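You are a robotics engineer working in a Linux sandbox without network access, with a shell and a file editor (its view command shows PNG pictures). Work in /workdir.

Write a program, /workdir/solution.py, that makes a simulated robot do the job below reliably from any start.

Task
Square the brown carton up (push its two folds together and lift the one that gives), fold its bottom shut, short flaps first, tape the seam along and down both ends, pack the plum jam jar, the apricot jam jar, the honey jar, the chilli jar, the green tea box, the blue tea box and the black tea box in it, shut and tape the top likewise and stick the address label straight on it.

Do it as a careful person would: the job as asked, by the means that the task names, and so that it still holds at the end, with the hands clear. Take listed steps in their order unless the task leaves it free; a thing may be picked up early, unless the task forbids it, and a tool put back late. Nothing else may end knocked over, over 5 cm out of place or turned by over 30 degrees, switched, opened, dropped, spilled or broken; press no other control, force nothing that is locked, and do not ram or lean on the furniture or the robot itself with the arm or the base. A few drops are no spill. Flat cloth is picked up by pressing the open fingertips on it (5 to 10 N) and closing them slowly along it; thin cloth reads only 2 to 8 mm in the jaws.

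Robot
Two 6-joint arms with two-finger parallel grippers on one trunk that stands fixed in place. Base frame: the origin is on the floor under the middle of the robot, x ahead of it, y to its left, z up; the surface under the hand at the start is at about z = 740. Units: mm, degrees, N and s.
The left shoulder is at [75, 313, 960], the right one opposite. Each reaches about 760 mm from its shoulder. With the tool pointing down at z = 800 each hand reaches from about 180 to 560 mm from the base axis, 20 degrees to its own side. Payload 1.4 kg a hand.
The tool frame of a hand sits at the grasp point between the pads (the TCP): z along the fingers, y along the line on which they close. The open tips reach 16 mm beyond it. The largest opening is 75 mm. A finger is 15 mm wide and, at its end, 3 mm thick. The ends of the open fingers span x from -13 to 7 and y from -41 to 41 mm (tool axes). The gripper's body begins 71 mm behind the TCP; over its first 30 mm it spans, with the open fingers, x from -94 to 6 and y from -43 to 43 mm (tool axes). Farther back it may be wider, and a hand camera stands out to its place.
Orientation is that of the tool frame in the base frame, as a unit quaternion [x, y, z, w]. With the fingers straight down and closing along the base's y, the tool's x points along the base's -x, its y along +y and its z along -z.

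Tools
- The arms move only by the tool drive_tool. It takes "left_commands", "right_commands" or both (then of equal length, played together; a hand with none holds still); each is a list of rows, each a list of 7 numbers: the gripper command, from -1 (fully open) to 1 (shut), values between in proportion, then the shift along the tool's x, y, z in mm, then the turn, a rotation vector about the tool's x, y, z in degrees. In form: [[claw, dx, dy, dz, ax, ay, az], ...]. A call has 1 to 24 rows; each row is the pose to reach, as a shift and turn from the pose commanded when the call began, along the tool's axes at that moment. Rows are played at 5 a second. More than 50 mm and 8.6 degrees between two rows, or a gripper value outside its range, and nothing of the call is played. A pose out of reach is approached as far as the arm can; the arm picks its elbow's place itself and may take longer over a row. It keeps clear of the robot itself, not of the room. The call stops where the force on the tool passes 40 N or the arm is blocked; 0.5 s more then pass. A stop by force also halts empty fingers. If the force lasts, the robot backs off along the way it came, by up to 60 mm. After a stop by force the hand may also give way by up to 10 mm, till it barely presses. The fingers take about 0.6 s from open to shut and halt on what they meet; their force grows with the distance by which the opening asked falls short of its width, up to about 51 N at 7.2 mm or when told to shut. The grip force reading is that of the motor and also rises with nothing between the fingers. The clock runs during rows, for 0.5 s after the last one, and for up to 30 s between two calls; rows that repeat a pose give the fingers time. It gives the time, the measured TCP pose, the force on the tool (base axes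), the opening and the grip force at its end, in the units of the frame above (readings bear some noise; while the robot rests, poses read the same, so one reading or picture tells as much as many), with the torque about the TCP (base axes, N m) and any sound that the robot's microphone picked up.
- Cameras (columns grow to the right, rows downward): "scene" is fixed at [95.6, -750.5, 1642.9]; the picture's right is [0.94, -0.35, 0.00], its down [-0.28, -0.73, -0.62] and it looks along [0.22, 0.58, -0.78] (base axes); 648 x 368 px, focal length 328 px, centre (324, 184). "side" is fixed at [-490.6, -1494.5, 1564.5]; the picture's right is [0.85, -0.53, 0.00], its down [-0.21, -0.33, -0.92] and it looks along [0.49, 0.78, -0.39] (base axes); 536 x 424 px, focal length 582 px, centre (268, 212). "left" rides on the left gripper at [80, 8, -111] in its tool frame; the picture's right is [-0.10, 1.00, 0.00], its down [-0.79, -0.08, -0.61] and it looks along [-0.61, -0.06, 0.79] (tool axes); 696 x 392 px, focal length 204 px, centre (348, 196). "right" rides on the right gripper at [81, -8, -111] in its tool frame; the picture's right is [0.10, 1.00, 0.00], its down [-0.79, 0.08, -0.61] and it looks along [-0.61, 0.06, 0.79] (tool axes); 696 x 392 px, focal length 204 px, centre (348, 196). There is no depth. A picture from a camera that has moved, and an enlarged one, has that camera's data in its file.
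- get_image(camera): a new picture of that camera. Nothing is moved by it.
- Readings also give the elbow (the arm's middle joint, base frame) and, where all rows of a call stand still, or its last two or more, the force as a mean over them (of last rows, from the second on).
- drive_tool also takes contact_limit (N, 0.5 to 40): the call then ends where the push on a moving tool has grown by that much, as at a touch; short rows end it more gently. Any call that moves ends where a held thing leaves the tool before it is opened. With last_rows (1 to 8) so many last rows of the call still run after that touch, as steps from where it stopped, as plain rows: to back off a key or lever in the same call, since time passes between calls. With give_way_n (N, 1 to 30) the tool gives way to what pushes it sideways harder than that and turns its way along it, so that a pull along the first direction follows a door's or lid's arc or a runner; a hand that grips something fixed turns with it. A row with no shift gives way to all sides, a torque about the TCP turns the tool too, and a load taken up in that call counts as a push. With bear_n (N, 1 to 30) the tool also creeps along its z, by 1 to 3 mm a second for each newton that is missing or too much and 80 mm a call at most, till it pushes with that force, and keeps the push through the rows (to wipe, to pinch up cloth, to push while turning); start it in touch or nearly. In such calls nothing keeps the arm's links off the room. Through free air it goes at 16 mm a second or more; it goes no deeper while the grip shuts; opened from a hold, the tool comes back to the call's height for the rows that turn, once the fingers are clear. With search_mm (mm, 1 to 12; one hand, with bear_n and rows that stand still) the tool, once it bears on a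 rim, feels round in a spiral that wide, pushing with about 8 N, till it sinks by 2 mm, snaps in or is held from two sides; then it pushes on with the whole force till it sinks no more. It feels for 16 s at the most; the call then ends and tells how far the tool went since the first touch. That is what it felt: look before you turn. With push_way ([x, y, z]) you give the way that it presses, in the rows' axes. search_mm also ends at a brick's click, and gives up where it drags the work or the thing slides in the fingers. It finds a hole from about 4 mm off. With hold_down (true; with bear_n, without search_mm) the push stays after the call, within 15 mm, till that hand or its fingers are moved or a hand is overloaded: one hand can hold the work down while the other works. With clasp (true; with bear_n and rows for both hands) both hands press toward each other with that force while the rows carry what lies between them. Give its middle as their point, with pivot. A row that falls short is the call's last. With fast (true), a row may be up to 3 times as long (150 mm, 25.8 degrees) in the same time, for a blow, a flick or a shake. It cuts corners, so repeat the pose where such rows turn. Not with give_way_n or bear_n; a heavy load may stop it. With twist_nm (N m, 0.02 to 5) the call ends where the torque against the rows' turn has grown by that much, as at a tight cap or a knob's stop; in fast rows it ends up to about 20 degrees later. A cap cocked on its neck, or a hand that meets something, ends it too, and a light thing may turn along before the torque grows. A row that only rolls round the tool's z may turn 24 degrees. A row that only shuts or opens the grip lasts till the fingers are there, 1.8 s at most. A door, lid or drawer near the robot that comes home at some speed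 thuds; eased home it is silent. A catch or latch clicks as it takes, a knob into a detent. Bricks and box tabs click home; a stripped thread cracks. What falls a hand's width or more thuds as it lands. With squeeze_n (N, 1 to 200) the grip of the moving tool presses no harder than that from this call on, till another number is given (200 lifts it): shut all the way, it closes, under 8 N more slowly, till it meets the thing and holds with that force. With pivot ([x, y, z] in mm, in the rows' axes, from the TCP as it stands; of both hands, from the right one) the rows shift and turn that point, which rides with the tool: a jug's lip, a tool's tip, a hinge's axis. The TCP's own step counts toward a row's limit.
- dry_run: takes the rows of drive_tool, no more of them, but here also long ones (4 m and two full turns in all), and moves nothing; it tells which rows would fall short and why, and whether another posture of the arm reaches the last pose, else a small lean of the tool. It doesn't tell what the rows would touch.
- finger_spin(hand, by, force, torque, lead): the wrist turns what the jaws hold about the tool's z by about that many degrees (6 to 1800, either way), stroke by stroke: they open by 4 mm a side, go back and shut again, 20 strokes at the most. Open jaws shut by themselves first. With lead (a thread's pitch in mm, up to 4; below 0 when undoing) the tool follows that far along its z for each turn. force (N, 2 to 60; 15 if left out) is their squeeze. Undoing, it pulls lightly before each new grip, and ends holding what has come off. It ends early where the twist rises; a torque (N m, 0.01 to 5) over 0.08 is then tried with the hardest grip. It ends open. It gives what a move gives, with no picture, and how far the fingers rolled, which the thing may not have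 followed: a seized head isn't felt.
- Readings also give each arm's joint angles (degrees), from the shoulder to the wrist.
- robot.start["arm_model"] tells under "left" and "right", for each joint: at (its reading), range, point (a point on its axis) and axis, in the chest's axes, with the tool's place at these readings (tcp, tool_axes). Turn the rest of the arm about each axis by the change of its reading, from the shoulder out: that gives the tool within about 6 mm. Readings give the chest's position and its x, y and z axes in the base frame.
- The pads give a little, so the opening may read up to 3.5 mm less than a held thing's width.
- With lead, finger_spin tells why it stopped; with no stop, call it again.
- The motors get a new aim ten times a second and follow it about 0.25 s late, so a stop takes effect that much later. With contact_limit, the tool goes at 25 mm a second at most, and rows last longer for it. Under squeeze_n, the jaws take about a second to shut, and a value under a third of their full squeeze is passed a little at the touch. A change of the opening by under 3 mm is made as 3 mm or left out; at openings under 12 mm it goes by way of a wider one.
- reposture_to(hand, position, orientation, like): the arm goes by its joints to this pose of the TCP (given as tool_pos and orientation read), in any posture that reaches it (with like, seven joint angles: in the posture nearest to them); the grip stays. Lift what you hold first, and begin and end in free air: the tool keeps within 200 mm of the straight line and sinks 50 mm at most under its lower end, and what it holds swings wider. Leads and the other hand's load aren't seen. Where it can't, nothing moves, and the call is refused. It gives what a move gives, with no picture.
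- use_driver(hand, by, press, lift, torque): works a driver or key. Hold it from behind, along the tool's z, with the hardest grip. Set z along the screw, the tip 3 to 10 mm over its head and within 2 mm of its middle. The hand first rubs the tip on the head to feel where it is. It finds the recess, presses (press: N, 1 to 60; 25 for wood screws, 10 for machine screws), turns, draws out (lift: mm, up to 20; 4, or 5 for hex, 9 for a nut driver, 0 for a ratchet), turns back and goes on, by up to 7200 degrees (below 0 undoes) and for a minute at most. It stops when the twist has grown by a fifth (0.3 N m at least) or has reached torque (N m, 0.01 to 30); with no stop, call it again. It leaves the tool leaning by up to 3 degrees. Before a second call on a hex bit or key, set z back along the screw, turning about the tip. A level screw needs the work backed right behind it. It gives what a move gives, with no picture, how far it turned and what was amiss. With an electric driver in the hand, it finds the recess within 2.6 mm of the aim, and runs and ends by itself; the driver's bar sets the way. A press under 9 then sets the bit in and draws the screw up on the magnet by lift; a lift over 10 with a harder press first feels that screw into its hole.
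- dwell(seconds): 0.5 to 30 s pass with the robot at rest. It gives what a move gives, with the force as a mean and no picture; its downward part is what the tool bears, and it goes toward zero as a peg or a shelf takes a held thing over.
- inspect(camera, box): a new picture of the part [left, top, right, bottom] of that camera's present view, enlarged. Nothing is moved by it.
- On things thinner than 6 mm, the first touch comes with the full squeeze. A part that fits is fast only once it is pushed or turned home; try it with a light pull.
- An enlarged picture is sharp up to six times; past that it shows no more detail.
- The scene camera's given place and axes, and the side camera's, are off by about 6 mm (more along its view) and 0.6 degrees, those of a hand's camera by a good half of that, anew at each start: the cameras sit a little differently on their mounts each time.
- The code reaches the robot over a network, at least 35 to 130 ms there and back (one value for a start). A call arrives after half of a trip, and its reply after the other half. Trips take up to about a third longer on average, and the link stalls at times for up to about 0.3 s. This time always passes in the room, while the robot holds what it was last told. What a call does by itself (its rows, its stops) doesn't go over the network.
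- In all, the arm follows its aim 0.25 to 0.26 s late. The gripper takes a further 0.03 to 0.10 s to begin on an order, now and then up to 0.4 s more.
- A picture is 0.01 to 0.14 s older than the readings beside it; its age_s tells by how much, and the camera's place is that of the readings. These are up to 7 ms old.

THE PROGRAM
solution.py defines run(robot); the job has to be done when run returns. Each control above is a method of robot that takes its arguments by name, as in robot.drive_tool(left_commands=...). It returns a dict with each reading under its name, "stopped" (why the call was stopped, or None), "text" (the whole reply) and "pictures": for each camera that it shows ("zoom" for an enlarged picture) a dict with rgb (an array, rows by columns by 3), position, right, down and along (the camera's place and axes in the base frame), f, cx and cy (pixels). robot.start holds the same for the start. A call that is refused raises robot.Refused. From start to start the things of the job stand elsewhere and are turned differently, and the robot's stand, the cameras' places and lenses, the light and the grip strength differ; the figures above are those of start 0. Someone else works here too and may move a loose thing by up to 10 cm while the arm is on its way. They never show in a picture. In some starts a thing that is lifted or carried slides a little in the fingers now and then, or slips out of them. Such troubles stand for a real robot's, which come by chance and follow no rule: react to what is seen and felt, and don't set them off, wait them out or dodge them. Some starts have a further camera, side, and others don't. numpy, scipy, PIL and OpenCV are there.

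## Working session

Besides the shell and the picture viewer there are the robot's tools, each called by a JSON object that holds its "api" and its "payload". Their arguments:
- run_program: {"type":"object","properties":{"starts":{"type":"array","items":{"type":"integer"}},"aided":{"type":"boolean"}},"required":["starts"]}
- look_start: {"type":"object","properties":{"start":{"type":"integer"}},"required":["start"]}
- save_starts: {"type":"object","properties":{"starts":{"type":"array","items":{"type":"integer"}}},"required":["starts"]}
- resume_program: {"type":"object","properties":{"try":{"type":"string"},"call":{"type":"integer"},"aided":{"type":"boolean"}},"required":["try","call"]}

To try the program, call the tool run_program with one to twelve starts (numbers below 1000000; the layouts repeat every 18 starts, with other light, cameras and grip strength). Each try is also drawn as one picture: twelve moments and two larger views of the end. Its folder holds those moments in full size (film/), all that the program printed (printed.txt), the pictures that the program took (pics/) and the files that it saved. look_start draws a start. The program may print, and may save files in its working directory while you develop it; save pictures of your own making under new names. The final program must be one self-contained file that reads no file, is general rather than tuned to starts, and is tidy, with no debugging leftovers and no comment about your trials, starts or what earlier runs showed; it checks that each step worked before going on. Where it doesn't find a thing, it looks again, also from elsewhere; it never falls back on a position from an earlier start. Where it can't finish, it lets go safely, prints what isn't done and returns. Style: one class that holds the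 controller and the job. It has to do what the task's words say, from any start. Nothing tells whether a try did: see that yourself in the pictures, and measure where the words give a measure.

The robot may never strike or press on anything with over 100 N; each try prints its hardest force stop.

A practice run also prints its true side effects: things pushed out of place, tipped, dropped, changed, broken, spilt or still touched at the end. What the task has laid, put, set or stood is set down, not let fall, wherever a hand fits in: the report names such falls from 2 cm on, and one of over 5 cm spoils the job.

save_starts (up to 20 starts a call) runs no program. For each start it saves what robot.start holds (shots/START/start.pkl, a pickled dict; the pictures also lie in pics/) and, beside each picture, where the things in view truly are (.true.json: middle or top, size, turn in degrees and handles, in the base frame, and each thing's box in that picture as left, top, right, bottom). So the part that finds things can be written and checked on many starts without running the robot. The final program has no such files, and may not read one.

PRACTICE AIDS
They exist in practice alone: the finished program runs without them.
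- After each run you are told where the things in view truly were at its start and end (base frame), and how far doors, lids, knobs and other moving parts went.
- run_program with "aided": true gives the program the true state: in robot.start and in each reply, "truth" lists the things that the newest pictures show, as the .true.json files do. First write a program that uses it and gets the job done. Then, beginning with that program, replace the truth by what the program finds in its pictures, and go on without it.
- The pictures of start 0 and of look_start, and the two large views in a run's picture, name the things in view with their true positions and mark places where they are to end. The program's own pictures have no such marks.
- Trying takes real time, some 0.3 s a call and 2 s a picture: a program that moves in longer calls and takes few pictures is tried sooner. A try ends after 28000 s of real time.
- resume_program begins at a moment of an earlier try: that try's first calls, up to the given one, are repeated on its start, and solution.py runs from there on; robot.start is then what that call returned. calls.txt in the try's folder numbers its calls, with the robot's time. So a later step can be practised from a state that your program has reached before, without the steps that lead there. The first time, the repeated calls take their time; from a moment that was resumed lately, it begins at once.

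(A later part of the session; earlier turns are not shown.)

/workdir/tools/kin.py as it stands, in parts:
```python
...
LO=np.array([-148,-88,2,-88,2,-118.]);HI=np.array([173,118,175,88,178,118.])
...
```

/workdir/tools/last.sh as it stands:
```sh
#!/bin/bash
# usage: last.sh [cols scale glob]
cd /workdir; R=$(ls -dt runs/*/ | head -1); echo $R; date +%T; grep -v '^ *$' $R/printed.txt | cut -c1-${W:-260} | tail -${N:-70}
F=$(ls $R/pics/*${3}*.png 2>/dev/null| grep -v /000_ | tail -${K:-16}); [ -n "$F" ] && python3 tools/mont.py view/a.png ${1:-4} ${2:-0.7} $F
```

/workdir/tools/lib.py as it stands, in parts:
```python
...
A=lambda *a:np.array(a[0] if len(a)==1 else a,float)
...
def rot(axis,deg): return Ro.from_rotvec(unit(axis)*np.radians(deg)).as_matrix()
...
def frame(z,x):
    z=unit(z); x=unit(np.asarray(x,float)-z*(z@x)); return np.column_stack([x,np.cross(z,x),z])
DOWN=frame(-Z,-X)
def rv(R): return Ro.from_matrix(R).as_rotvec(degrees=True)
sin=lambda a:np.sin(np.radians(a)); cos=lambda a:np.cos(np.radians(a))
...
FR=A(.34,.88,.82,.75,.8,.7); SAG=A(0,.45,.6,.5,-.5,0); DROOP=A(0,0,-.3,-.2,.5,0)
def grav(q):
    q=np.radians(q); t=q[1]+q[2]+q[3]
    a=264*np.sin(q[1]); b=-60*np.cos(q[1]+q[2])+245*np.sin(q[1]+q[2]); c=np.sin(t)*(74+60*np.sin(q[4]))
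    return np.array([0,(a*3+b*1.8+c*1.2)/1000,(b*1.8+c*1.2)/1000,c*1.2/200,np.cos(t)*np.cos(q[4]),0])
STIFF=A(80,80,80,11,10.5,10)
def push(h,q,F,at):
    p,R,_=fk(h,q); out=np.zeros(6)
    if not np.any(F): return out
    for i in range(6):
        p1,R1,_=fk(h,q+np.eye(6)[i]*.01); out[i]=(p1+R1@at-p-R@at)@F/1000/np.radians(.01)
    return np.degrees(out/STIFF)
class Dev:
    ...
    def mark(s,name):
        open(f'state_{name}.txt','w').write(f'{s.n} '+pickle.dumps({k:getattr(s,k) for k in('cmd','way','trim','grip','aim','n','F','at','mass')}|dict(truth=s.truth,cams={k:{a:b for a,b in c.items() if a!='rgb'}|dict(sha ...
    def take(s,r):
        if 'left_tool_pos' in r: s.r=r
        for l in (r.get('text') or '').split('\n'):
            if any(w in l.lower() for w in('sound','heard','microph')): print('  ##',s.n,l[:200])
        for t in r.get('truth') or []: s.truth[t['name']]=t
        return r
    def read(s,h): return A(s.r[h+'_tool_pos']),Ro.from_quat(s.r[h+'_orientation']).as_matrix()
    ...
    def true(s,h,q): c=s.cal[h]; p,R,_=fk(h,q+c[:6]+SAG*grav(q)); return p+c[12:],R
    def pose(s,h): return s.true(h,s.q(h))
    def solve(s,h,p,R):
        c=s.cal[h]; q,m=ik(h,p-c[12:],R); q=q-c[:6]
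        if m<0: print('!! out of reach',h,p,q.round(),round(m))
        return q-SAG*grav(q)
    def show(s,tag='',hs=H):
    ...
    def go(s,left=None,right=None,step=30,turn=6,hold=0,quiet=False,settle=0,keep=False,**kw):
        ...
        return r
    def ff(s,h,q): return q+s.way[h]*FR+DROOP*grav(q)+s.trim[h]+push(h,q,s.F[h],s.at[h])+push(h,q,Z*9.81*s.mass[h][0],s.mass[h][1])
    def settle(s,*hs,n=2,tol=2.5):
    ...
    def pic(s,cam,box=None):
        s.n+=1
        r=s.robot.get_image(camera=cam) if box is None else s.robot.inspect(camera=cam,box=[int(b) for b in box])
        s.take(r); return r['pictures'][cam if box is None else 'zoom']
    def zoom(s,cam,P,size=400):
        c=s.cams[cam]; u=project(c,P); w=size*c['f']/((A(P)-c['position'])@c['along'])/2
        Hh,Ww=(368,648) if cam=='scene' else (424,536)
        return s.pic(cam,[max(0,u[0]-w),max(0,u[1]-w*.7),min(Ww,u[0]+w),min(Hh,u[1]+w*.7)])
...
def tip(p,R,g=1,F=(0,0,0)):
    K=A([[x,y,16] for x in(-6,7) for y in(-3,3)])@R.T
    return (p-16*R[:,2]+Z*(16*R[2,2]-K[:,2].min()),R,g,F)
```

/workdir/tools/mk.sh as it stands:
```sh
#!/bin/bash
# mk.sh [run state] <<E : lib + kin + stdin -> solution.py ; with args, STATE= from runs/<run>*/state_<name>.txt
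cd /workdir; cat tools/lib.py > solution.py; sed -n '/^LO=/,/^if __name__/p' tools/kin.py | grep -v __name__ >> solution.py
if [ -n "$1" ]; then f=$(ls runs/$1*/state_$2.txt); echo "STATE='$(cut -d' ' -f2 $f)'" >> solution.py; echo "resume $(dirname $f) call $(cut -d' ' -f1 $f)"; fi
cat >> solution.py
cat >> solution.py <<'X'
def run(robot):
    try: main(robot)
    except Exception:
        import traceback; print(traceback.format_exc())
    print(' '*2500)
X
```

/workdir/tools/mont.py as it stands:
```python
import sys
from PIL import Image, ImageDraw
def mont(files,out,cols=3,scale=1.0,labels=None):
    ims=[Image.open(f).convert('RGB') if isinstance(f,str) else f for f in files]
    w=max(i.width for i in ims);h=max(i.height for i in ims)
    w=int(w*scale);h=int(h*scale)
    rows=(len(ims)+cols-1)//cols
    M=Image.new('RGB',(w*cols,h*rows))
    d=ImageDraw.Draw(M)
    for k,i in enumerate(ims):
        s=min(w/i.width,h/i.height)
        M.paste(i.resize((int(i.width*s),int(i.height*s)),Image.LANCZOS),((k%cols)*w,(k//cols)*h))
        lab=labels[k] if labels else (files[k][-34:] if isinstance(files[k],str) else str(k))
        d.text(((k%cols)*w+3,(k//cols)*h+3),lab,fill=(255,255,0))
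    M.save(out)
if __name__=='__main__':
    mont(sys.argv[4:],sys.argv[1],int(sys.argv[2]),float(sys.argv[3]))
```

{"api": "run_program", "payload": {"starts": [15], "aided": true}}

```text
start 15: the program ran to its end; ended at 28 s after 22 calls; force stops 0; side effects: parcel gun is still touched; picture: runs/023_start15/film.png
truly, at the start (base frame, mm): brown carton middle [463.0, 70.0, 742.0], turned -90.0 degrees; plum jam jar middle [343.0, 237.0, 771.0], turned -158.0 degrees; brown carton inside top [418.0, 70.0, 828.0], turned -90.0 degrees; apricot jam jar middle [340.0, 377.0, 771.0], turned 73.0 degrees; honey jar middle [478.0, 342.0, 771.0], turned -95.0 degrees; chilli jar middle [429.0, 412.0, 771.0], turned 163.0 degrees; green tea box middle [541.0, 331.0, 774.0], turned 80.0 degrees; blue tea box middle [631.0, 294.0, 774.0], turned 121.0 degrees; black tea box middle [644.0, 83.0, 774.0], turned -38.0 degrees; address label middle [513.0, -455.0, 815.0], turned -90.0 degrees; brown carton back bottom flap middle [369.0, -100.0, 752.0], turned to 0.0 degrees (shut 90.0, open 0.0); brown carton front bottom flap middle [369.0, 70.0, 742.0], turned to 0.0 degrees (shut 90.0, open 0.0); brown carton right bottom flap middle [373.0, -135.0, 745.0], turned to -0.0 degrees (shut 90.0, open 0.0); brown carton left bottom flap middle [373.0, 105.0, 749.0], turned to 0.0 degrees (shut 90.0, open 0.0); brown carton back wall middle [463.0, -100.0, 752.0], turned to 178.0 degrees (shut 90.0, open 0.0); brown carton right wall middle [463.0, -135.0, 745.0], turned to 2.0 degrees (shut 90.0, open 0.0)
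truly, at the end (base frame, mm): brown carton middle [463.0, 70.0, 742.0], turned -90.0 degrees; plum jam jar middle [343.0, 237.0, 771.0], turned -158.0 degrees; brown carton inside top [418.0, 70.0, 828.0], turned -90.0 degrees; apricot jam jar middle [340.0, 377.0, 771.0], turned 73.0 degrees; honey jar middle [478.0, 342.0, 771.0], turned -95.0 degrees; chilli jar middle [429.0, 412.0, 771.0], turned 163.0 degrees; green tea box middle [541.0, 331.0, 774.0], turned 80.0 degrees; blue tea box middle [631.0, 294.0, 774.0], turned 121.0 degrees; black tea box middle [644.0, 83.0, 774.0], turned -38.0 degrees; address label middle [513.0, -455.0, 815.0], turned -90.0 degrees; red tape gun middle [451.0, -72.0, 915.0], turned 12.0 degrees; brown carton back bottom flap middle [369.0, -100.0, 752.0], turned to 0.0 degrees (shut 90.0, open 0.0); brown carton back wall middle [463.0, -100.0, 752.0], turned to 178.0 degrees (shut 90.0, open 0.0); brown carton right bottom flap middle [373.0, -135.0, 745.0], turned to 0.0 degrees (shut 90.0, open 0.0); brown carton right wall middle [463.0, -135.0, 745.0], turned to 2.0 degrees (shut 90.0, open 0.0); brown carton back top flap middle [557.0, -100.0, 752.0], turned to 0.0 degrees (shut 90.0, open 0.0)
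truly, parts that move: brown carton back bottom flap turns from 90 (shut) to 0 (open) degrees: 0 at the start, 0 to 0 on the way, 0 at the end; brown carton front bottom flap turns from 90 (shut) to 0 (open) degrees: 0 at the start, 0 to 0 on the way, 0 at the end; brown carton right bottom flap turns from 90 (shut) to 0 (open) degrees: -0 at the start, -0 to -0 on the way, 0 at the end; brown carton left bottom flap turns from 90 (shut) to 0 (open) degrees: 0 at the start, 0 to 0 on the way, 0 at the end; brown carton back wall turns from 90 (shut) to 0 (open) degrees: 178 at the start, 178 to 178 on the way, 178 at the end; brown carton right wall turns from 90 (shut) to 0 (open) degrees: 2 at the start, 2 to 2 on the way, 2 at the end; brown carton back top flap turns from 90 (shut) to 0 (open) degrees: 0 at the start, 0 to 0 on the way, 0 at the end; brown carton right top flap turns from 90 (shut) to 0 (open) degrees: -0 at the start, -0 to -0 on the way, -0 at the end
```

```bash
cd /workdir; W=420 tools/last.sh 3 0.8
```

```text
runs/023_start15/
09:53:13
[1] go t=4 r p=[ 516.9 -332.5  900.1] e=[ 3.9 -3.5  1.1] r=[ 0.2 -0.3 -0.2] F=[-2.3  0.3 -0.5] w=74.9 q=[ -4  20 106  14  88  -7] 
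[3] go t=6 r p=[ 613.4 -350.   861. ] e=[ 0.4 -1.   2. ] r=[ 0.  -0.4  0.1] F=[-3.3  0.3  0.1] w=74.9 q=[-5 43 79 18 87 -8] 
{'name': 'red tape gun', 'centre': [477.0, -312.0, 769.0], 'size': [307.0, 125.0, 58.0], 'yaw': 0.0, 'tilt': 0, 'foot_top_z': [740.0, 798.0], 'handles': [[383.0, -329.0, 769.0]]}
[7] go t=13 r p=[ 424.2 -329.7  768.3] e=[ 1.2 -0.7 -0.7] r=[-0.  -0.3 -0.1] F=[-0.3 -0.4  1. ] w=74.9 q=[ -5  24 141 -24  87  -8] 
[8] go t=15 r p=[ 424.4 -329.4  768.5] e=[ 1.4 -0.4 -0.5] r=[-0.1 -0.5 -0.2] F=[ 1.1 -0.1  1.5] w=21.8 q=[ -5  24 141 -24  87  -8] 
[10] go t=19 r p=[ 401.1 -330.   896.6] e=[-21.9  -1.  -22.4] r=[-0.1  6.5 -0.8] F=[ 0.8  0.1 -6.4] w=21.8 q=[ -5   1 127  20  88  -8] 
{'name': 'red tape gun', 'centre': [452.0, -313.0, 890.0], 'size': [307.0, 125.0, 58.0], 'yaw': 0.0, 'tilt': 7, 'foot_top_z': [841.0, 938.0], 'handles': [[360.0, -330.0, 902.0]]} [-0.11, 0.3, 0.02]
[14] go t=23 r p=[ 381.8 -103.7  968.3] e=[-18.2  -3.7 -31.7] r=[-3.3  7.3 -0.4] F=[ 0.8  0.  -1.8] w=21.8 q=[ 20  -6 128  11  74  42] 
{'name': 'red tape gun', 'centre': [434.0, -89.0, 970.0], 'size': [307.0, 125.0, 58.0], 'yaw': 3.0, 'tilt': 43, 'foot_top_z': [877.0, 1062.0], 'handles': [[341.0, -108.0, 977.0]]} [-0.14, 0.33, -0.01]
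[18] go t=27 r p=[ 393.  -106.4  972.2] e=[ -7.   -6.4 -27.8] r=[-2.5  6.8 -2.1] F=[-0.1  0.7 -2.4] w=21.8 q=[  9   1 134   1  49  95] 
{'name': 'red tape gun', 'centre': [438.0, -104.0, 943.0], 'size': [307.0, 125.0, 58.0], 'yaw': 4.0, 'tilt': 92, 'foot_top_z': [783.0, 1103.0], 'handles': [[367.0, -108.0, 1006.0]]} [-0.11, 0.28, -0.05]
['time: 28.1', 'right hand out of reach, approached as far as the arm can: row 4 (row 4: joint 6 at its end (1 is at the shoulder); short by 1.0 mm and 7.0 degrees)', "right joints allow a turn about the tool's z of: [0.0, -240.0]"] None
```

View /workdir/view/a.png

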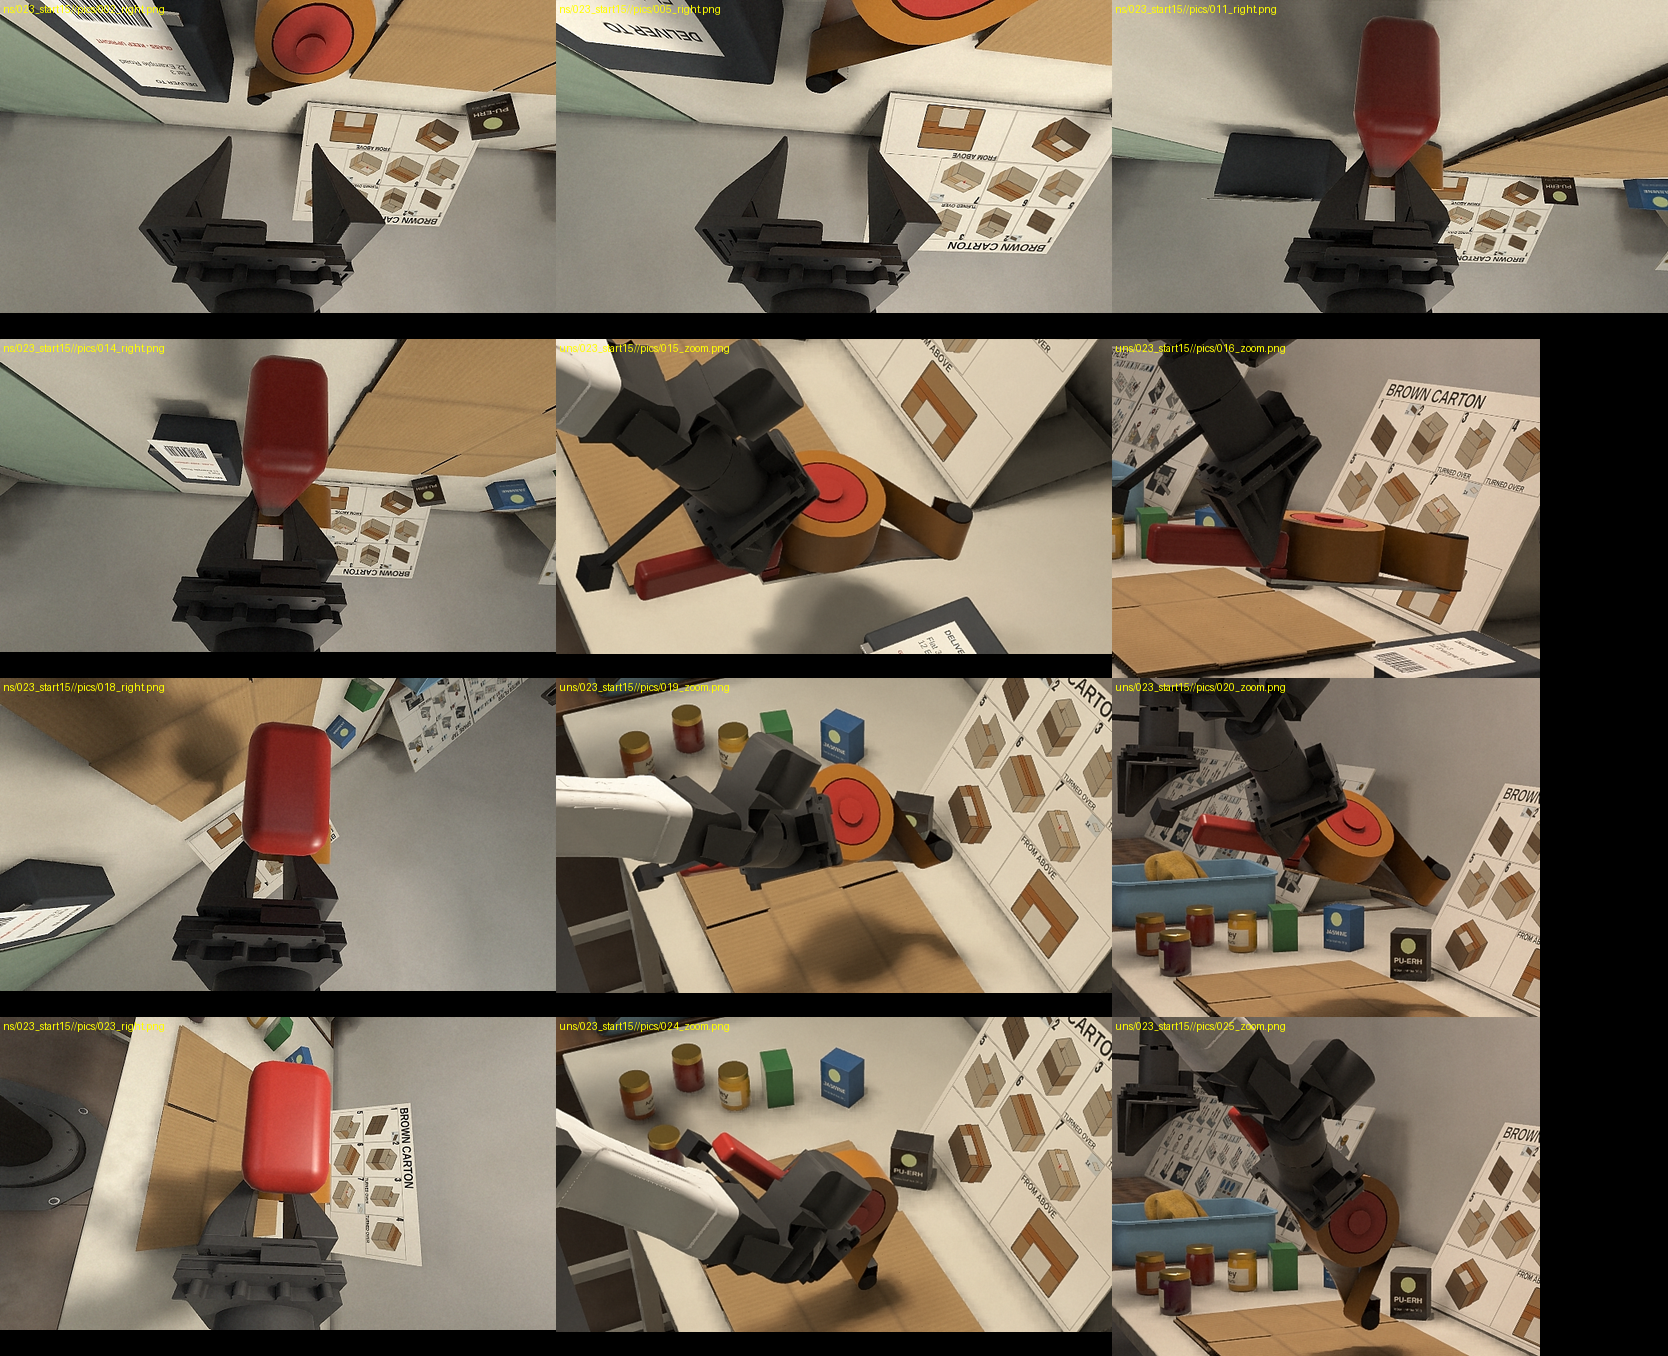

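```bash
cd /workdir
cat > tools/gun.py <<'E'
GRIP=A(44,0,-7); BETA=45; ROLLER=A(231,-34,0)
def hand_on_gun(G,RG):
    return G+RG@GRIP,RG@rot(Y,-BETA)@DOWN
def gun_at(p,t,el):
    """roller centre at p, travel direction t, handle elevation el"""
    RG=frame(np.cross(Z,t),-(t*cos(el)+Z*sin(el)))
    return hand_on_gun(p-RG@ROLLER,RG)
def gun_now(d):
    p,R=d.pose('right'); RG=R@(rot(Y,-BETA)@DOWN).T; G=p-RG@GRIP
    return G,RG
E
(cat tools/gun.py; cat <<'E'
def main(robot):
    d=Dev(robot); G=A(383,-329,769); I=np.eye(3)
    p,R=hand_on_gun(G,I)
    d.go(right=[(p+A(-40,0,120),R),(p+A(-25,0,40),R),(p,R)],settle=1,step=20); d.go(right=(None,None,1),hold=4); d.pic('right')
    com=R.T@(A(105,15,0)-GRIP); d.mass['right']=(.4,com); rows=[];rhs=[]
    def log():
        q=d.q('right'); e=d.solve('right',*d.aim['right'])-q+push('right',q,Z*9.81*.4,com)
        b=push('right',q,Z*9.81,np.zeros(3)); M=np.column_stack([b]+[push('right',q,Z*9.81,100*a)-b for a in I]); rows.append(M*STIFF[:,None]**.5);rhs.append(e*STIFF**.5)
        d.pic('right'); t=d.truth['red tape gun']; G,RG=gun_now(d); print('gun err',RG.T@(A(t['handles'][0])-G),RG.T@(A(t['centre'])-G)-A(94,17,0))
    d.go(right=(p+Z*100,R),step=15,hold=2); log()
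    t=-X
    d.go(right=gun_at(A(560,-100,880),t,45),step=20,turn=5,hold=2); log()
    d.go(right=gun_at(A(560,-100,880),t,95),step=20,turn=5,hold=2); log()
    d.go(right=gun_at(A(560,-100,800),t,60),left=tip(A(463,60,800),DOWN),step=20,turn=5,hold=2); log()
    x=np.linalg.lstsq(np.vstack(rows),np.hstack(rhs),rcond=None)[0]; print('mass',x[0]*1000,R@(x[1:]*100/x[0])+GRIP)
    d.go(left=tip(A(463,60,748),DOWN,1,-12*Z),step=10); d.mark('ready')
    d.at['right']=R.T@(ROLLER-GRIP)
    def look(): d.zoom('scene',A(500,-100,800),350)
    for x,z,el,F in((560,765,60,0),(560,765,60,5),(520,765,60,5),(430,765,60,5),(430,765,100,5),(430,765,125,5),(430,765,145,5),(430,820,145,0),(430,860,90,0)):
        d.go(right=(*gun_at(A(x,-100,z),t,el),1,-F*Z),step=10,turn=4,hold=2); G,RG=gun_now(d); print('   roller',G+RG@ROLLER); look()
    print([n for n in d.truth])
E
) | tools/mk.sh
```

```text
(no output)
```

{"api": "run_program", "payload": {"starts": [15], "aided": true}}

```text
start 15: the program ran to its end; ended at 46 s after 31 calls; force stops 0; side effects: parcel left is still touched; parcel gun is still touched; picture: runs/024_start15/film.png
truly, at the start (base frame, mm): brown carton middle [463.0, 70.0, 742.0], turned -90.0 degrees; plum jam jar middle [343.0, 237.0, 771.0], turned -158.0 degrees; brown carton inside top [418.0, 70.0, 828.0], turned -90.0 degrees; apricot jam jar middle [340.0, 377.0, 771.0], turned 73.0 degrees; honey jar middle [478.0, 342.0, 771.0], turned -95.0 degrees; chilli jar middle [429.0, 412.0, 771.0], turned 163.0 degrees; green tea box middle [541.0, 331.0, 774.0], turned 80.0 degrees; blue tea box middle [631.0, 294.0, 774.0], turned 121.0 degrees; black tea box middle [644.0, 83.0, 774.0], turned -38.0 degrees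; address label middle [513.0, -455.0, 815.0], turned -90.0 degrees; brown carton back bottom flap middle [369.0, -100.0, 752.0], turned to 0.0 degrees (shut 90.0, open 0.0); brown carton front bottom flap middle [369.0, 70.0, 742.0], turned to 0.0 degrees (shut 90.0, open 0.0); brown carton right bottom flap middle [373.0, -135.0, 745.0], turned to -0.0 degrees (shut 90.0, open 0.0); brown carton left bottom flap middle [373.0, 105.0, 749.0], turned to 0.0 degrees (shut 90.0, open 0.0); brown carton back wall middle [463.0, -100.0, 752.0], turned to 178.0 degrees (shut 90.0, open 0.0); brown carton right wall middle [463.0, -135.0, 745.0], turned to 2.0 degrees (shut 90.0, open 0.0)
truly, at the end (base frame, mm): brown carton middle [463.0, 70.0, 742.0], turned -90.0 degrees; plum jam jar middle [343.0, 237.0, 771.0], turned -158.0 degrees; brown carton inside top [418.0, 70.0, 828.0], turned -90.0 degrees; apricot jam jar middle [340.0, 377.0, 771.0], turned 73.0 degrees; honey jar middle [478.0, 342.0, 771.0], turned -95.0 degrees; chilli jar middle [429.0, 412.0, 771.0], turned 163.0 degrees; green tea box middle [541.0, 331.0, 774.0], turned 80.0 degrees; blue tea box middle [631.0, 294.0, 774.0], turned 121.0 degrees; black tea box middle [644.0, 83.0, 774.0], turned -38.0 degrees; address label middle [513.0, -455.0, 815.0], turned -90.0 degrees; brown carton left wall middle [463.0, 105.0, 748.0], turned to 2.0 degrees (shut 90.0, open 0.0); red tape gun middle [442.0, -78.0, 1036.0], turned -1.0 degrees; brown carton front bottom flap middle [369.0, 70.0, 742.0], turned to 0.0 degrees (shut 90.0, open 0.0); brown carton left bottom flap middle [373.0, 105.0, 748.0], turned to 0.0 degrees (shut 90.0, open 0.0); brown carton front top flap middle [557.0, 70.0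, 742.0], turned to 0.0 degrees (shut 90.0, open 0.0); brown carton left top flap middle [553.0, 105.0, 748.0], turned to 0.0 degrees (shut 90.0, open 0.0)
truly, parts that move: brown carton back bottom flap turns from 90 (shut) to 0 (open) degrees: 0 at the start, 0 to 0 on the way, 0 at the end; brown carton front bottom flap turns from 90 (shut) to 0 (open) degrees: 0 at the start, 0 to 0 on the way, 0 at the end; brown carton right bottom flap turns from 90 (shut) to 0 (open) degrees: -0 at the start, -0 to -0 on the way, -0 at the end; brown carton left bottom flap turns from 90 (shut) to 0 (open) degrees: 0 at the start, 0 to 0 on the way, 0 at the end; brown carton back wall turns from 90 (shut) to 0 (open) degrees: 178 at the start, 178 to 178 on the way, 178 at the end; brown carton right wall turns from 90 (shut) to 0 (open) degrees: 2 at the start, 2 to 2 on the way, 2 at the end; brown carton right top flap turns from 90 (shut) to 0 (open) degrees: -0 at the start, -0 to -0 on the way, -0 at the end; brown carton back top flap turns from 90 (shut) to 0 (open) degrees: 0 at the start, 0 to 0 on the way, 0 at the end
```

```bash
cd /workdir; W=420 tools/last.sh 3 0.8 zoom | uniq | grep -v '!!' ; grep -c '!!' runs/024*/printed.txt
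```

```text
runs/024_start15/
09:57:07
[11] go t=23 l p=[462.6  59.  820.9] e=[-0.4 -1.   4.9] r=[ 0.3 -0.2  0.1] F=[-4.4  3.6 -0.1] w=0.0 q=[29 57 54 64 91 33] 
[11] go t=23 r p=[514.1 -89.5 977.7] e=[18.2  3.5 -1.2] r=[ 0.4 -5.4 -0.6] F=[ 2.8 -0.8 -3. ] w=21.8 q=[  9  25 102  12  51  97] 
gun err [ 1.3  0.9 -0.5] [ 1.3  0.5 -0.7]
mass 509.78132800335453 [ 86.1 -92.5  42.4]
[13] go t=25 l p=[452.6  66.7 761.5] e=[-10.4   6.7  -2.5] r=[2.5 1.9 0. ] F=[ 2.4 -1.1 16. ] w=0.0 q=[29 62 60 57 92 33] 
[14] go t=26 r p=[519.1 -88.7 952. ] e=[23.1  4.3  8.1] r=[ 0.4 -6.4 -0.5] F=[ 0.  -1.  -3.3] w=21.8 q=[  9  28 104   6  51  96] 
   roller [602.5 -95.3 781.2]
[16] go t=28 r p=[518.7 -91.1 939.3] e=[22.8  1.9 -4.7] r=[-0.6 -5.  -1.3] F=[-0.5 -0.5  0. ] w=21.8 q=[  9  29 104   6  52  97] 
   roller [ 597.9 -101.6  766.6]
[18] go t=30 r p=[483.4 -90.4 937. ] e=[27.5  2.6 -6.9] r=[-0.6 -7.1 -0.7] F=[ 3.1 -0.8  0. ] w=21.8 q=[ 10  23 116  -1  53  96] 
   roller [ 569.  -100.2  767.5]
[20] go t=32 r p=[398.2 -88.5 933.4] e=[ 32.2   4.5 -10.5] r=[-0.2 -9.6 -0.5] F=[ 2.2 -0.4  1.2] w=21.8 q=[ 13   8 139 -13  55  99] 
   roller [491.1 -96.9 767.7]
[22] go t=36 r p=[529.  -89.6 955.8] e=[33.   3.4 12.6] r=[ -0.1 -10.8   0.3] F=[-2.7  0.7  0.5] w=21.8 q=[ 8 48 60 65 46 97] 
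   roller [497.6 -97.1 768.4]
[24] go t=38 r p=[555.1 -88.9 946.1] e=[-10.    4.1  47.4] r=[  0.7 -28.6   0.1] F=[-0.7  0.2  0.7] w=21.8 q=[ 7 70 22 89 44 96] 
   roller [500.6 -94.2 763.9]
[26] go t=39 r p=[550.1 -87.7 947.3] e=[-52.6   5.3 102.9] r=[  3.  -45.6  -1.6] F=[2.4 0.4 4.7] w=21.8 q=[ 7 69 24 89 41 96] 
   roller [486.1 -84.3 768.3]
[28] go t=41 r p=[501.  -93.8 955.6] e=[-101.7   -0.8   56.2] r=[ -1.1 -37.9  -1.8] F=[ 4.2 -1.4 -3.5] w=21.8 q=[  8  52  54  83  44 100] 
   roller [413.2 -99.1 786.9]
[30] go t=46 r p=[ 398.8  -70.8 1068.1] e=[-65.2  22.2  21.1] r=[ -0.9 -34.5  -0.7] F=[ 2.1  1.1 -3.7] w=21.8 q=[ 16  -4 114  26  57 103] 
   roller [476.4 -81.  894.8]
['brown carton', 'plum jam jar', 'brown carton inside', 'apricot jam jar', 'honey jar', 'chilli jar', 'green tea box', 'blue tea box', 'black tea box', 'address label', 'brown carton back bottom flap', 'brown carton front bottom flap', 'brown carton right bottom flap', 'brown carton left bottom flap', 'brown carton back wall', 'brown carton right wall', 'red tape gun', 'label feeder', 'brown carton right top flap', '
51
```

View /workdir/view/a.png

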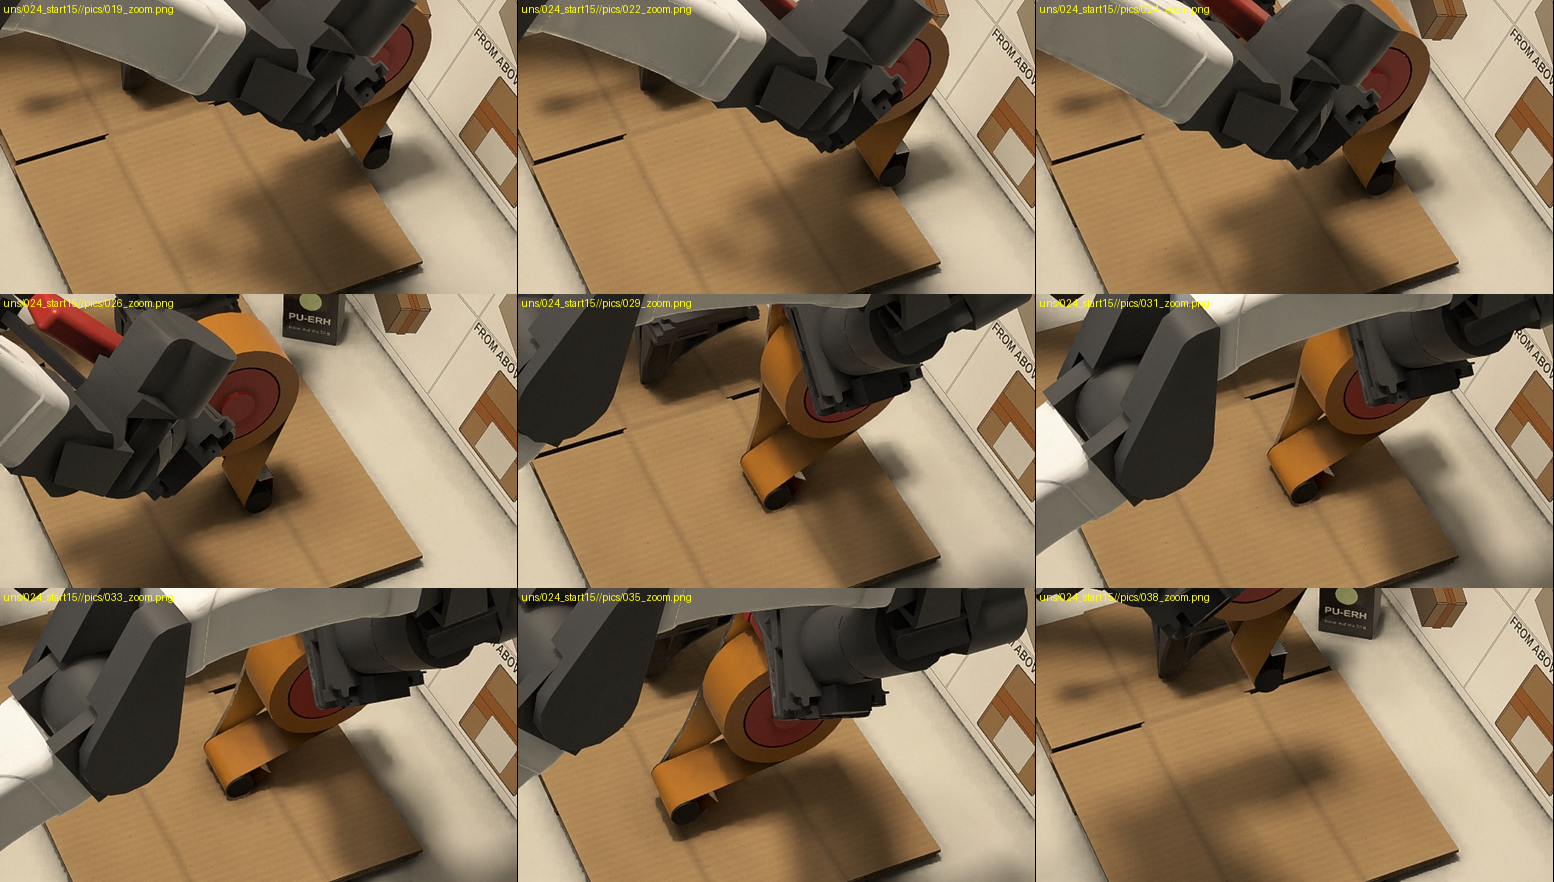

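```bash
cd /workdir; python3 - <<'E'
s=open('tools/lib.py').read()
s=s.replace("""        if m<0: print('!! out of reach',h,p,q.round(),round(m))
        return q-SAG*grav(q)""","""        q=q-SAG*grav(q)
        if m<3 or (q<LO+2).any() or (q>HI-2).any():
            from scipy.optimize import least_squares
            lo,hi=LO+2,HI-2; lo[2]=22
            def f(x): a,B=s.true(h,x); return np.r_[a-p,rv(B@R.T)*1.5]
            r=least_squares(f,np.clip(q,lo+.1,hi-.1),bounds=(lo,hi),xtol=1e-4); q=r.x
            if np.linalg.norm(r.fun)>3 and s.n!=getattr(s,'warned',-1): s.warned=s.n; print('!! out of reach',h,p,q.round(),r.fun.round())
        return q""")
s=s.replace("""    def ff(s,h,q): return q+s.way[h]*FR+DROOP*grav(q)+s.trim[h]+push(h,q,s.F[h],s.at[h])+push(h,q,Z*9.81*s.mass[h][0],s.mass[h][1])""",
"""    def ff(s,h,q): return np.clip(q+s.way[h]*FR+DROOP*grav(q)+s.trim[h]+push(h,q,s.F[h],s.at[h])+push(h,q,Z*9.81*s.mass[h][0],s.mass[h][1]),np.maximum(LO+.5,[-999,-999,18,-999,-999,-999]),HI-.5)""")
s=s.replace("if any(w in l.lower() for w in('sound','heard','microph'))","if not l.startswith(('left_','right_','chest','time','left joints','right joints')) and 'left_tool_pos' in r and l.strip() and s.n and not r.get('pictures')")
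open('tools/lib.py','w').write(s)
E
(cat tools/gun.py; cat <<'E'
def main(robot):
    d=Dev(robot); G=A(383,-329,769); I=np.eye(3)
    p,R=hand_on_gun(G,I)
    d.go(right=[(p+A(-40,0,120),R),(p+A(-25,0,40),R),(p,R)],settle=1,step=20,quiet=True); d.go(right=(None,None,1),hold=4,quiet=True); d.pic('right')
    com=R.T@(A(105,15,0)-GRIP); d.mass['right']=(.45,com); rows=[];rhs=[]
    def log():
        q=d.q('right'); e=d.solve('right',*d.aim['right'])-q+push('right',q,Z*9.81*.45,com)
        b=push('right',q,Z*9.81,np.zeros(3)); M=np.column_stack([b]+[push('right',q,Z*9.81,100*a)-b for a in I]); rows.append(M*STIFF[:,None]**.5);rhs.append(e*STIFF**.5)
        d.pic('right'); t=d.truth['red tape gun']; G,RG=gun_now(d); print('gun err',RG.T@(A(t['handles'][0])-G),RG.T@(A(t['centre'])-G)-A(94,17,0))
    d.go(right=(p+Z*100,R),step=15,hold=2); log()
    t=-X
    d.go(right=gun_at(A(540,-100,860),t,35),step=20,turn=5,hold=2); log()
    d.go(right=gun_at(A(430,-100,820),t,90),step=20,turn=5,hold=2); log()
    d.go(right=gun_at(A(540,-100,800),t,50),left=tip(A(463,80,800),rot(X,-20)@DOWN),step=20,turn=5,hold=2); log()
    x=np.linalg.lstsq(np.vstack(rows),np.hstack(rhs),rcond=None)[0]; print('mass',x[0]*1000,R@(x[1:]*100/x[0])+GRIP)
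    d.go(left=tip(A(463,80,748),rot(X,-20)@DOWN,1,-12*Z),step=10); d.mark('ready')
    d.at['right']=R.T@(ROLLER-GRIP)
    def look(): d.zoom('scene',A(500,-100,800),350)
    for x,z,el,F in((540,765,50,0),(540,765,50,5),(500,765,50,5),(500,765,50,10),(460,765,50,10),(460,765,50,16),(420,765,50,16),(420,765,100,10),(400,820,100,0)):
        d.go(right=(*gun_at(A(x,-100,z),t,el),1,-F*Z),step=10,turn=4,hold=2); G,RG=gun_now(d); print('   roller',G+RG@ROLLER); look()
    print([n for n in d.truth if 'carton' not in n])
E
) | tools/mk.sh
```

```text
(no output)
```

{"api": "run_program", "payload": {"starts": [15], "aided": true}}

```text
start 15: the program ran to its end; ended at 38 s after 26 calls; force stops 0; side effects: parcel left is still touched; parcel gun is still touched; picture: runs/025_start15/film.png
truly, at the start (base frame, mm): brown carton middle [463.0, 70.0, 742.0], turned -90.0 degrees; plum jam jar middle [343.0, 237.0, 771.0], turned -158.0 degrees; brown carton inside top [418.0, 70.0, 828.0], turned -90.0 degrees; apricot jam jar middle [340.0, 377.0, 771.0], turned 73.0 degrees; honey jar middle [478.0, 342.0, 771.0], turned -95.0 degrees; chilli jar middle [429.0, 412.0, 771.0], turned 163.0 degrees; green tea box middle [541.0, 331.0, 774.0], turned 80.0 degrees; blue tea box middle [631.0, 294.0, 774.0], turned 121.0 degrees; black tea box middle [644.0, 83.0, 774.0], turned -38.0 degrees; address label middle [513.0, -455.0, 815.0], turned -90.0 degrees; brown carton back bottom flap middle [369.0, -100.0, 752.0], turned to 0.0 degrees (shut 90.0, open 0.0); brown carton front bottom flap middle [369.0, 70.0, 742.0], turned to 0.0 degrees (shut 90.0, open 0.0); brown carton right bottom flap middle [373.0, -135.0, 745.0], turned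 to -0.0 degrees (shut 90.0, open 0.0); brown carton left bottom flap middle [373.0, 105.0, 749.0], turned to 0.0 degrees (shut 90.0, open 0.0); brown carton back wall middle [463.0, -100.0, 752.0], turned to 178.0 degrees (shut 90.0, open 0.0); brown carton right wall middle [463.0, -135.0, 745.0], turned to 2.0 degrees (shut 90.0, open 0.0)
truly, at the end (base frame, mm): brown carton middle [463.0, 70.0, 742.0], turned -90.0 degrees; plum jam jar middle [343.0, 237.0, 771.0], turned -158.0 degrees; brown carton inside top [418.0, 70.0, 828.0], turned -90.0 degrees; apricot jam jar middle [340.0, 377.0, 771.0], turned 73.0 degrees; honey jar middle [478.0, 342.0, 771.0], turned -95.0 degrees; chilli jar middle [429.0, 412.0, 771.0], turned 163.0 degrees; green tea box middle [541.0, 331.0, 774.0], turned 80.0 degrees; blue tea box middle [631.0, 294.0, 774.0], turned 121.0 degrees; black tea box middle [644.0, 83.0, 774.0], turned -38.0 degrees; address label middle [513.0, -455.0, 815.0], turned -90.0 degrees; brown carton left wall middle [463.0, 105.0, 749.0], turned to 2.0 degrees (shut 90.0, open 0.0); red tape gun middle [374.0, -100.0, 904.0], turned 1.0 degrees; brown carton left bottom flap middle [373.0, 105.0, 749.0], turned to 0.0 degrees (shut 90.0, open 0.0); brown carton front bottom flap middle [369.0, 70.0, 742.0], turned to 0.1 degrees (shut 90.0, open 0.0); brown carton left top flap middle [553.0, 105.0, 749.0], turned to 0.0 degrees (shut 90.0, open 0.0); brown carton front top flap middle [557.0, 70.0, 742.0], turned to 0.0 degrees (shut 90.0, open 0.0)
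truly, parts that move: brown carton back bottom flap turns from 90 (shut) to 0 (open) degrees: 0 at the start, 0 to 0 on the way, 0 at the end; brown carton front bottom flap turns from 90 (shut) to 0 (open) degrees: 0 at the start, 0 to 0.1 on the way, 0.1 at the end; brown carton right bottom flap turns from 90 (shut) to 0 (open) degrees: -0 at the start, -0 to -0 on the way, -0 at the end; brown carton left bottom flap turns from 90 (shut) to 0 (open) degrees: 0 at the start, 0 to 0 on the way, 0 at the end; brown carton back wall turns from 90 (shut) to 0 (open) degrees: 178 at the start, 178 to 178 on the way, 178 at the end; brown carton right wall turns from 90 (shut) to 0 (open) degrees: 2 at the start, 2 to 2 on the way, 2 at the end; brown carton right top flap turns from 90 (shut) to 0 (open) degrees: -0 at the start, -0 to -0 on the way, -0 at the end; brown carton back top flap turns from 90 (shut) to 0 (open) degrees: 0 at the start, 0 to 0 on the way, 0 at the end
```

```bash
cd /workdir; W=220 tools/last.sh 3 0.7 zoom
```

```text
runs/025_start15/
10:00:26
[5] go t=11 r p=[ 426.  -329.6  863.5] e=[-1.  -0.6  1.5] r=[-0.3  0.2 -0.4] F=[ 0.6  0.1 -5.6] w=21.8 q=[ -5   4 139  -6  87  -7] 
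gun err [-2.  -0.8 -2.6] [-3.1 -0.1 -4.3]
[7] go t=16 r p=[404.8 -91.5 995.8] e=[-1.5  1.5  0.7] r=[-0.3  0.7  0.2] F=[-0.1 -0.3 -3.1] w=21.8 q=[ 13  -1 139 -16  56  95] 
gun err [-1.1 -0.2  0.5] [-2.   0.4 -3.4]
[9] go t=19 r p=[ 462.9  -94.2 1007.8] e=[-1.1 -1.2  0.8] r=[-0.5 -0.2 -0.2] F=[-3.5  0.4 -4. ] w=21.8 q=[ 9 30 79 64 46 98] 
gun err [-2.2  0.2 -1.8] [-2.1 -0.1 -5.7]
[11] go t=24 l p=[464.9  83.9 819.7] e=[ 1.9 -1.5  3.7] r=[-0.1 -0.5  0. ] F=[-3.8  0.9  0.4] w=0.0 q=[20 47 76 45 72 25] 
[11] go t=24 r p=[445.1 -92.9 962.5] e=[-0.8  0.1 -2.6] r=[0.  0.8 0.3] F=[ 3.4  0.  -4.2] w=21.8 q=[ 10  13 124  -1  52  96] 
gun err [-1.3  0.7  0.9] [-1.7  0.3 -3.7]
mass 325.57288370619744 [216.9  39.2 -91. ]
[13] go t=25 l p=[447.   93.6 759.2] e=[-16.    8.2  -4.8] r=[2.8 3.3 0.1] F=[-0.5  2.  12.7] w=0.0 q=[20 52 81 39 73 25] 
[14] go t=27 r p=[444.2 -93.2 931.8] e=[-1.6 -0.2  1.7] r=[ 0.  -0.2  0.1] F=[ 0.9  0.2 -2.1] w=21.8 q=[ 11  16 128 -10  52  96] 
   roller [539.  -99.9 767.1]
[16] go t=29 r p=[443.3 -93.2 929.8] e=[-2.6 -0.2 -0.3] r=[-0.  0.  0.] F=[ 0.2 -0.8  1.5] w=21.8 q=[ 11  17 128 -11  52  96] 
   roller [ 537.3 -100.2  764.6]
[18] go t=30 r p=[405.9 -93.2 930. ] e=[ 0.  -0.2 -0.1] r=[-0.1 -0.3 -0.1] F=[ 1.7  0.3 -0.1] w=21.8 q=[ 12  10 138 -14  53  97] 
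   roller [ 501.  -100.5  765.5]
[20] go t=32 r p=[405.5 -93.3 928.6] e=[-0.4 -0.3 -1.5] r=[-0.1  0.  -0.3] F=[ 1.3 -0.5  4.2] w=21.8 q=[ 12  10 138 -14  54  98] 
   roller [ 499.6 -101.2  763.5]
[22] go t=34 r p=[368.4 -96.  927.9] e=[ 2.6 -3.  -2.2] r=[-0.4 -0.4 -0.6] F=[ 2.5 -0.4  5. ] w=21.8 q=[ 13   2 147 -16  55  98] 
   roller [ 463.6 -105.2  763.5]
[24] go t=35 r p=[365.4 -96.2 924.3] e=[-0.4 -3.2 -5.8] r=[-0.7 -0.1 -1. ] F=[1.2 0.  9.2] w=21.8 q=[ 13   2 148 -17  56  99] 
   roller [ 459.6 -106.9  759.4]
  ## 26 stops so far: 1
  ## 26 stopped in row 6 (right hand): the arm was blocked; the commanded pose is now the measured one
[26] STOP t=38 l p=[447.2  93.2 762.8] e=[-15.8   7.7  -1.2] r=[1.9 3.4 0.2] F=[0.3 0.  4.1] w=0.0 q=[20 52 81 40 72 25] stopped in row 6 (right hand): the arm was blocked; the comm
[26] STOP t=38 r p=[328.9 -95.3 926.9] e=[0. 0. 0.] r=[0. 0. 0.] F=[-0.9 -1.2  0.4] w=21.8 q=[ 16  -7 156 -19  58 101] stopped in row 6 (right hand): the arm was blocked; the comm
Traceback (most recent call last):
  File "solution.py", line 199, in run
    try: main(robot)
         ~~~~^^^^^^^
  File "solution.py", line 196, in main
    d.go(right=(*gun_at(A(x,-100,z),t,el),1,-F*Z),step=10,turn=4,hold=2); G,RG=gun_now(d); print('   roller',G+RG@ROLLER); look()
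    ~~~~^^^^^^^^^^^^^^^^^^^^^^^^^^^^^^^^^^^^^^^^^^^^^^^^^^^^^^^^^^^^^^^^
  File "solution.py", line 96, in go
    r=s.send(rows,**kw)
  File "solution.py", line 78, in send
    if r['stopped']: s.show('STOP'); raise RuntimeError(r['stopped'])
                                     ^^^^^^^^^^^^^^^^^^^^^^^^^^^^^^^^
RuntimeError: stopped in row 6 (right hand): the arm was blocked; the commanded pose is now the measured one
```

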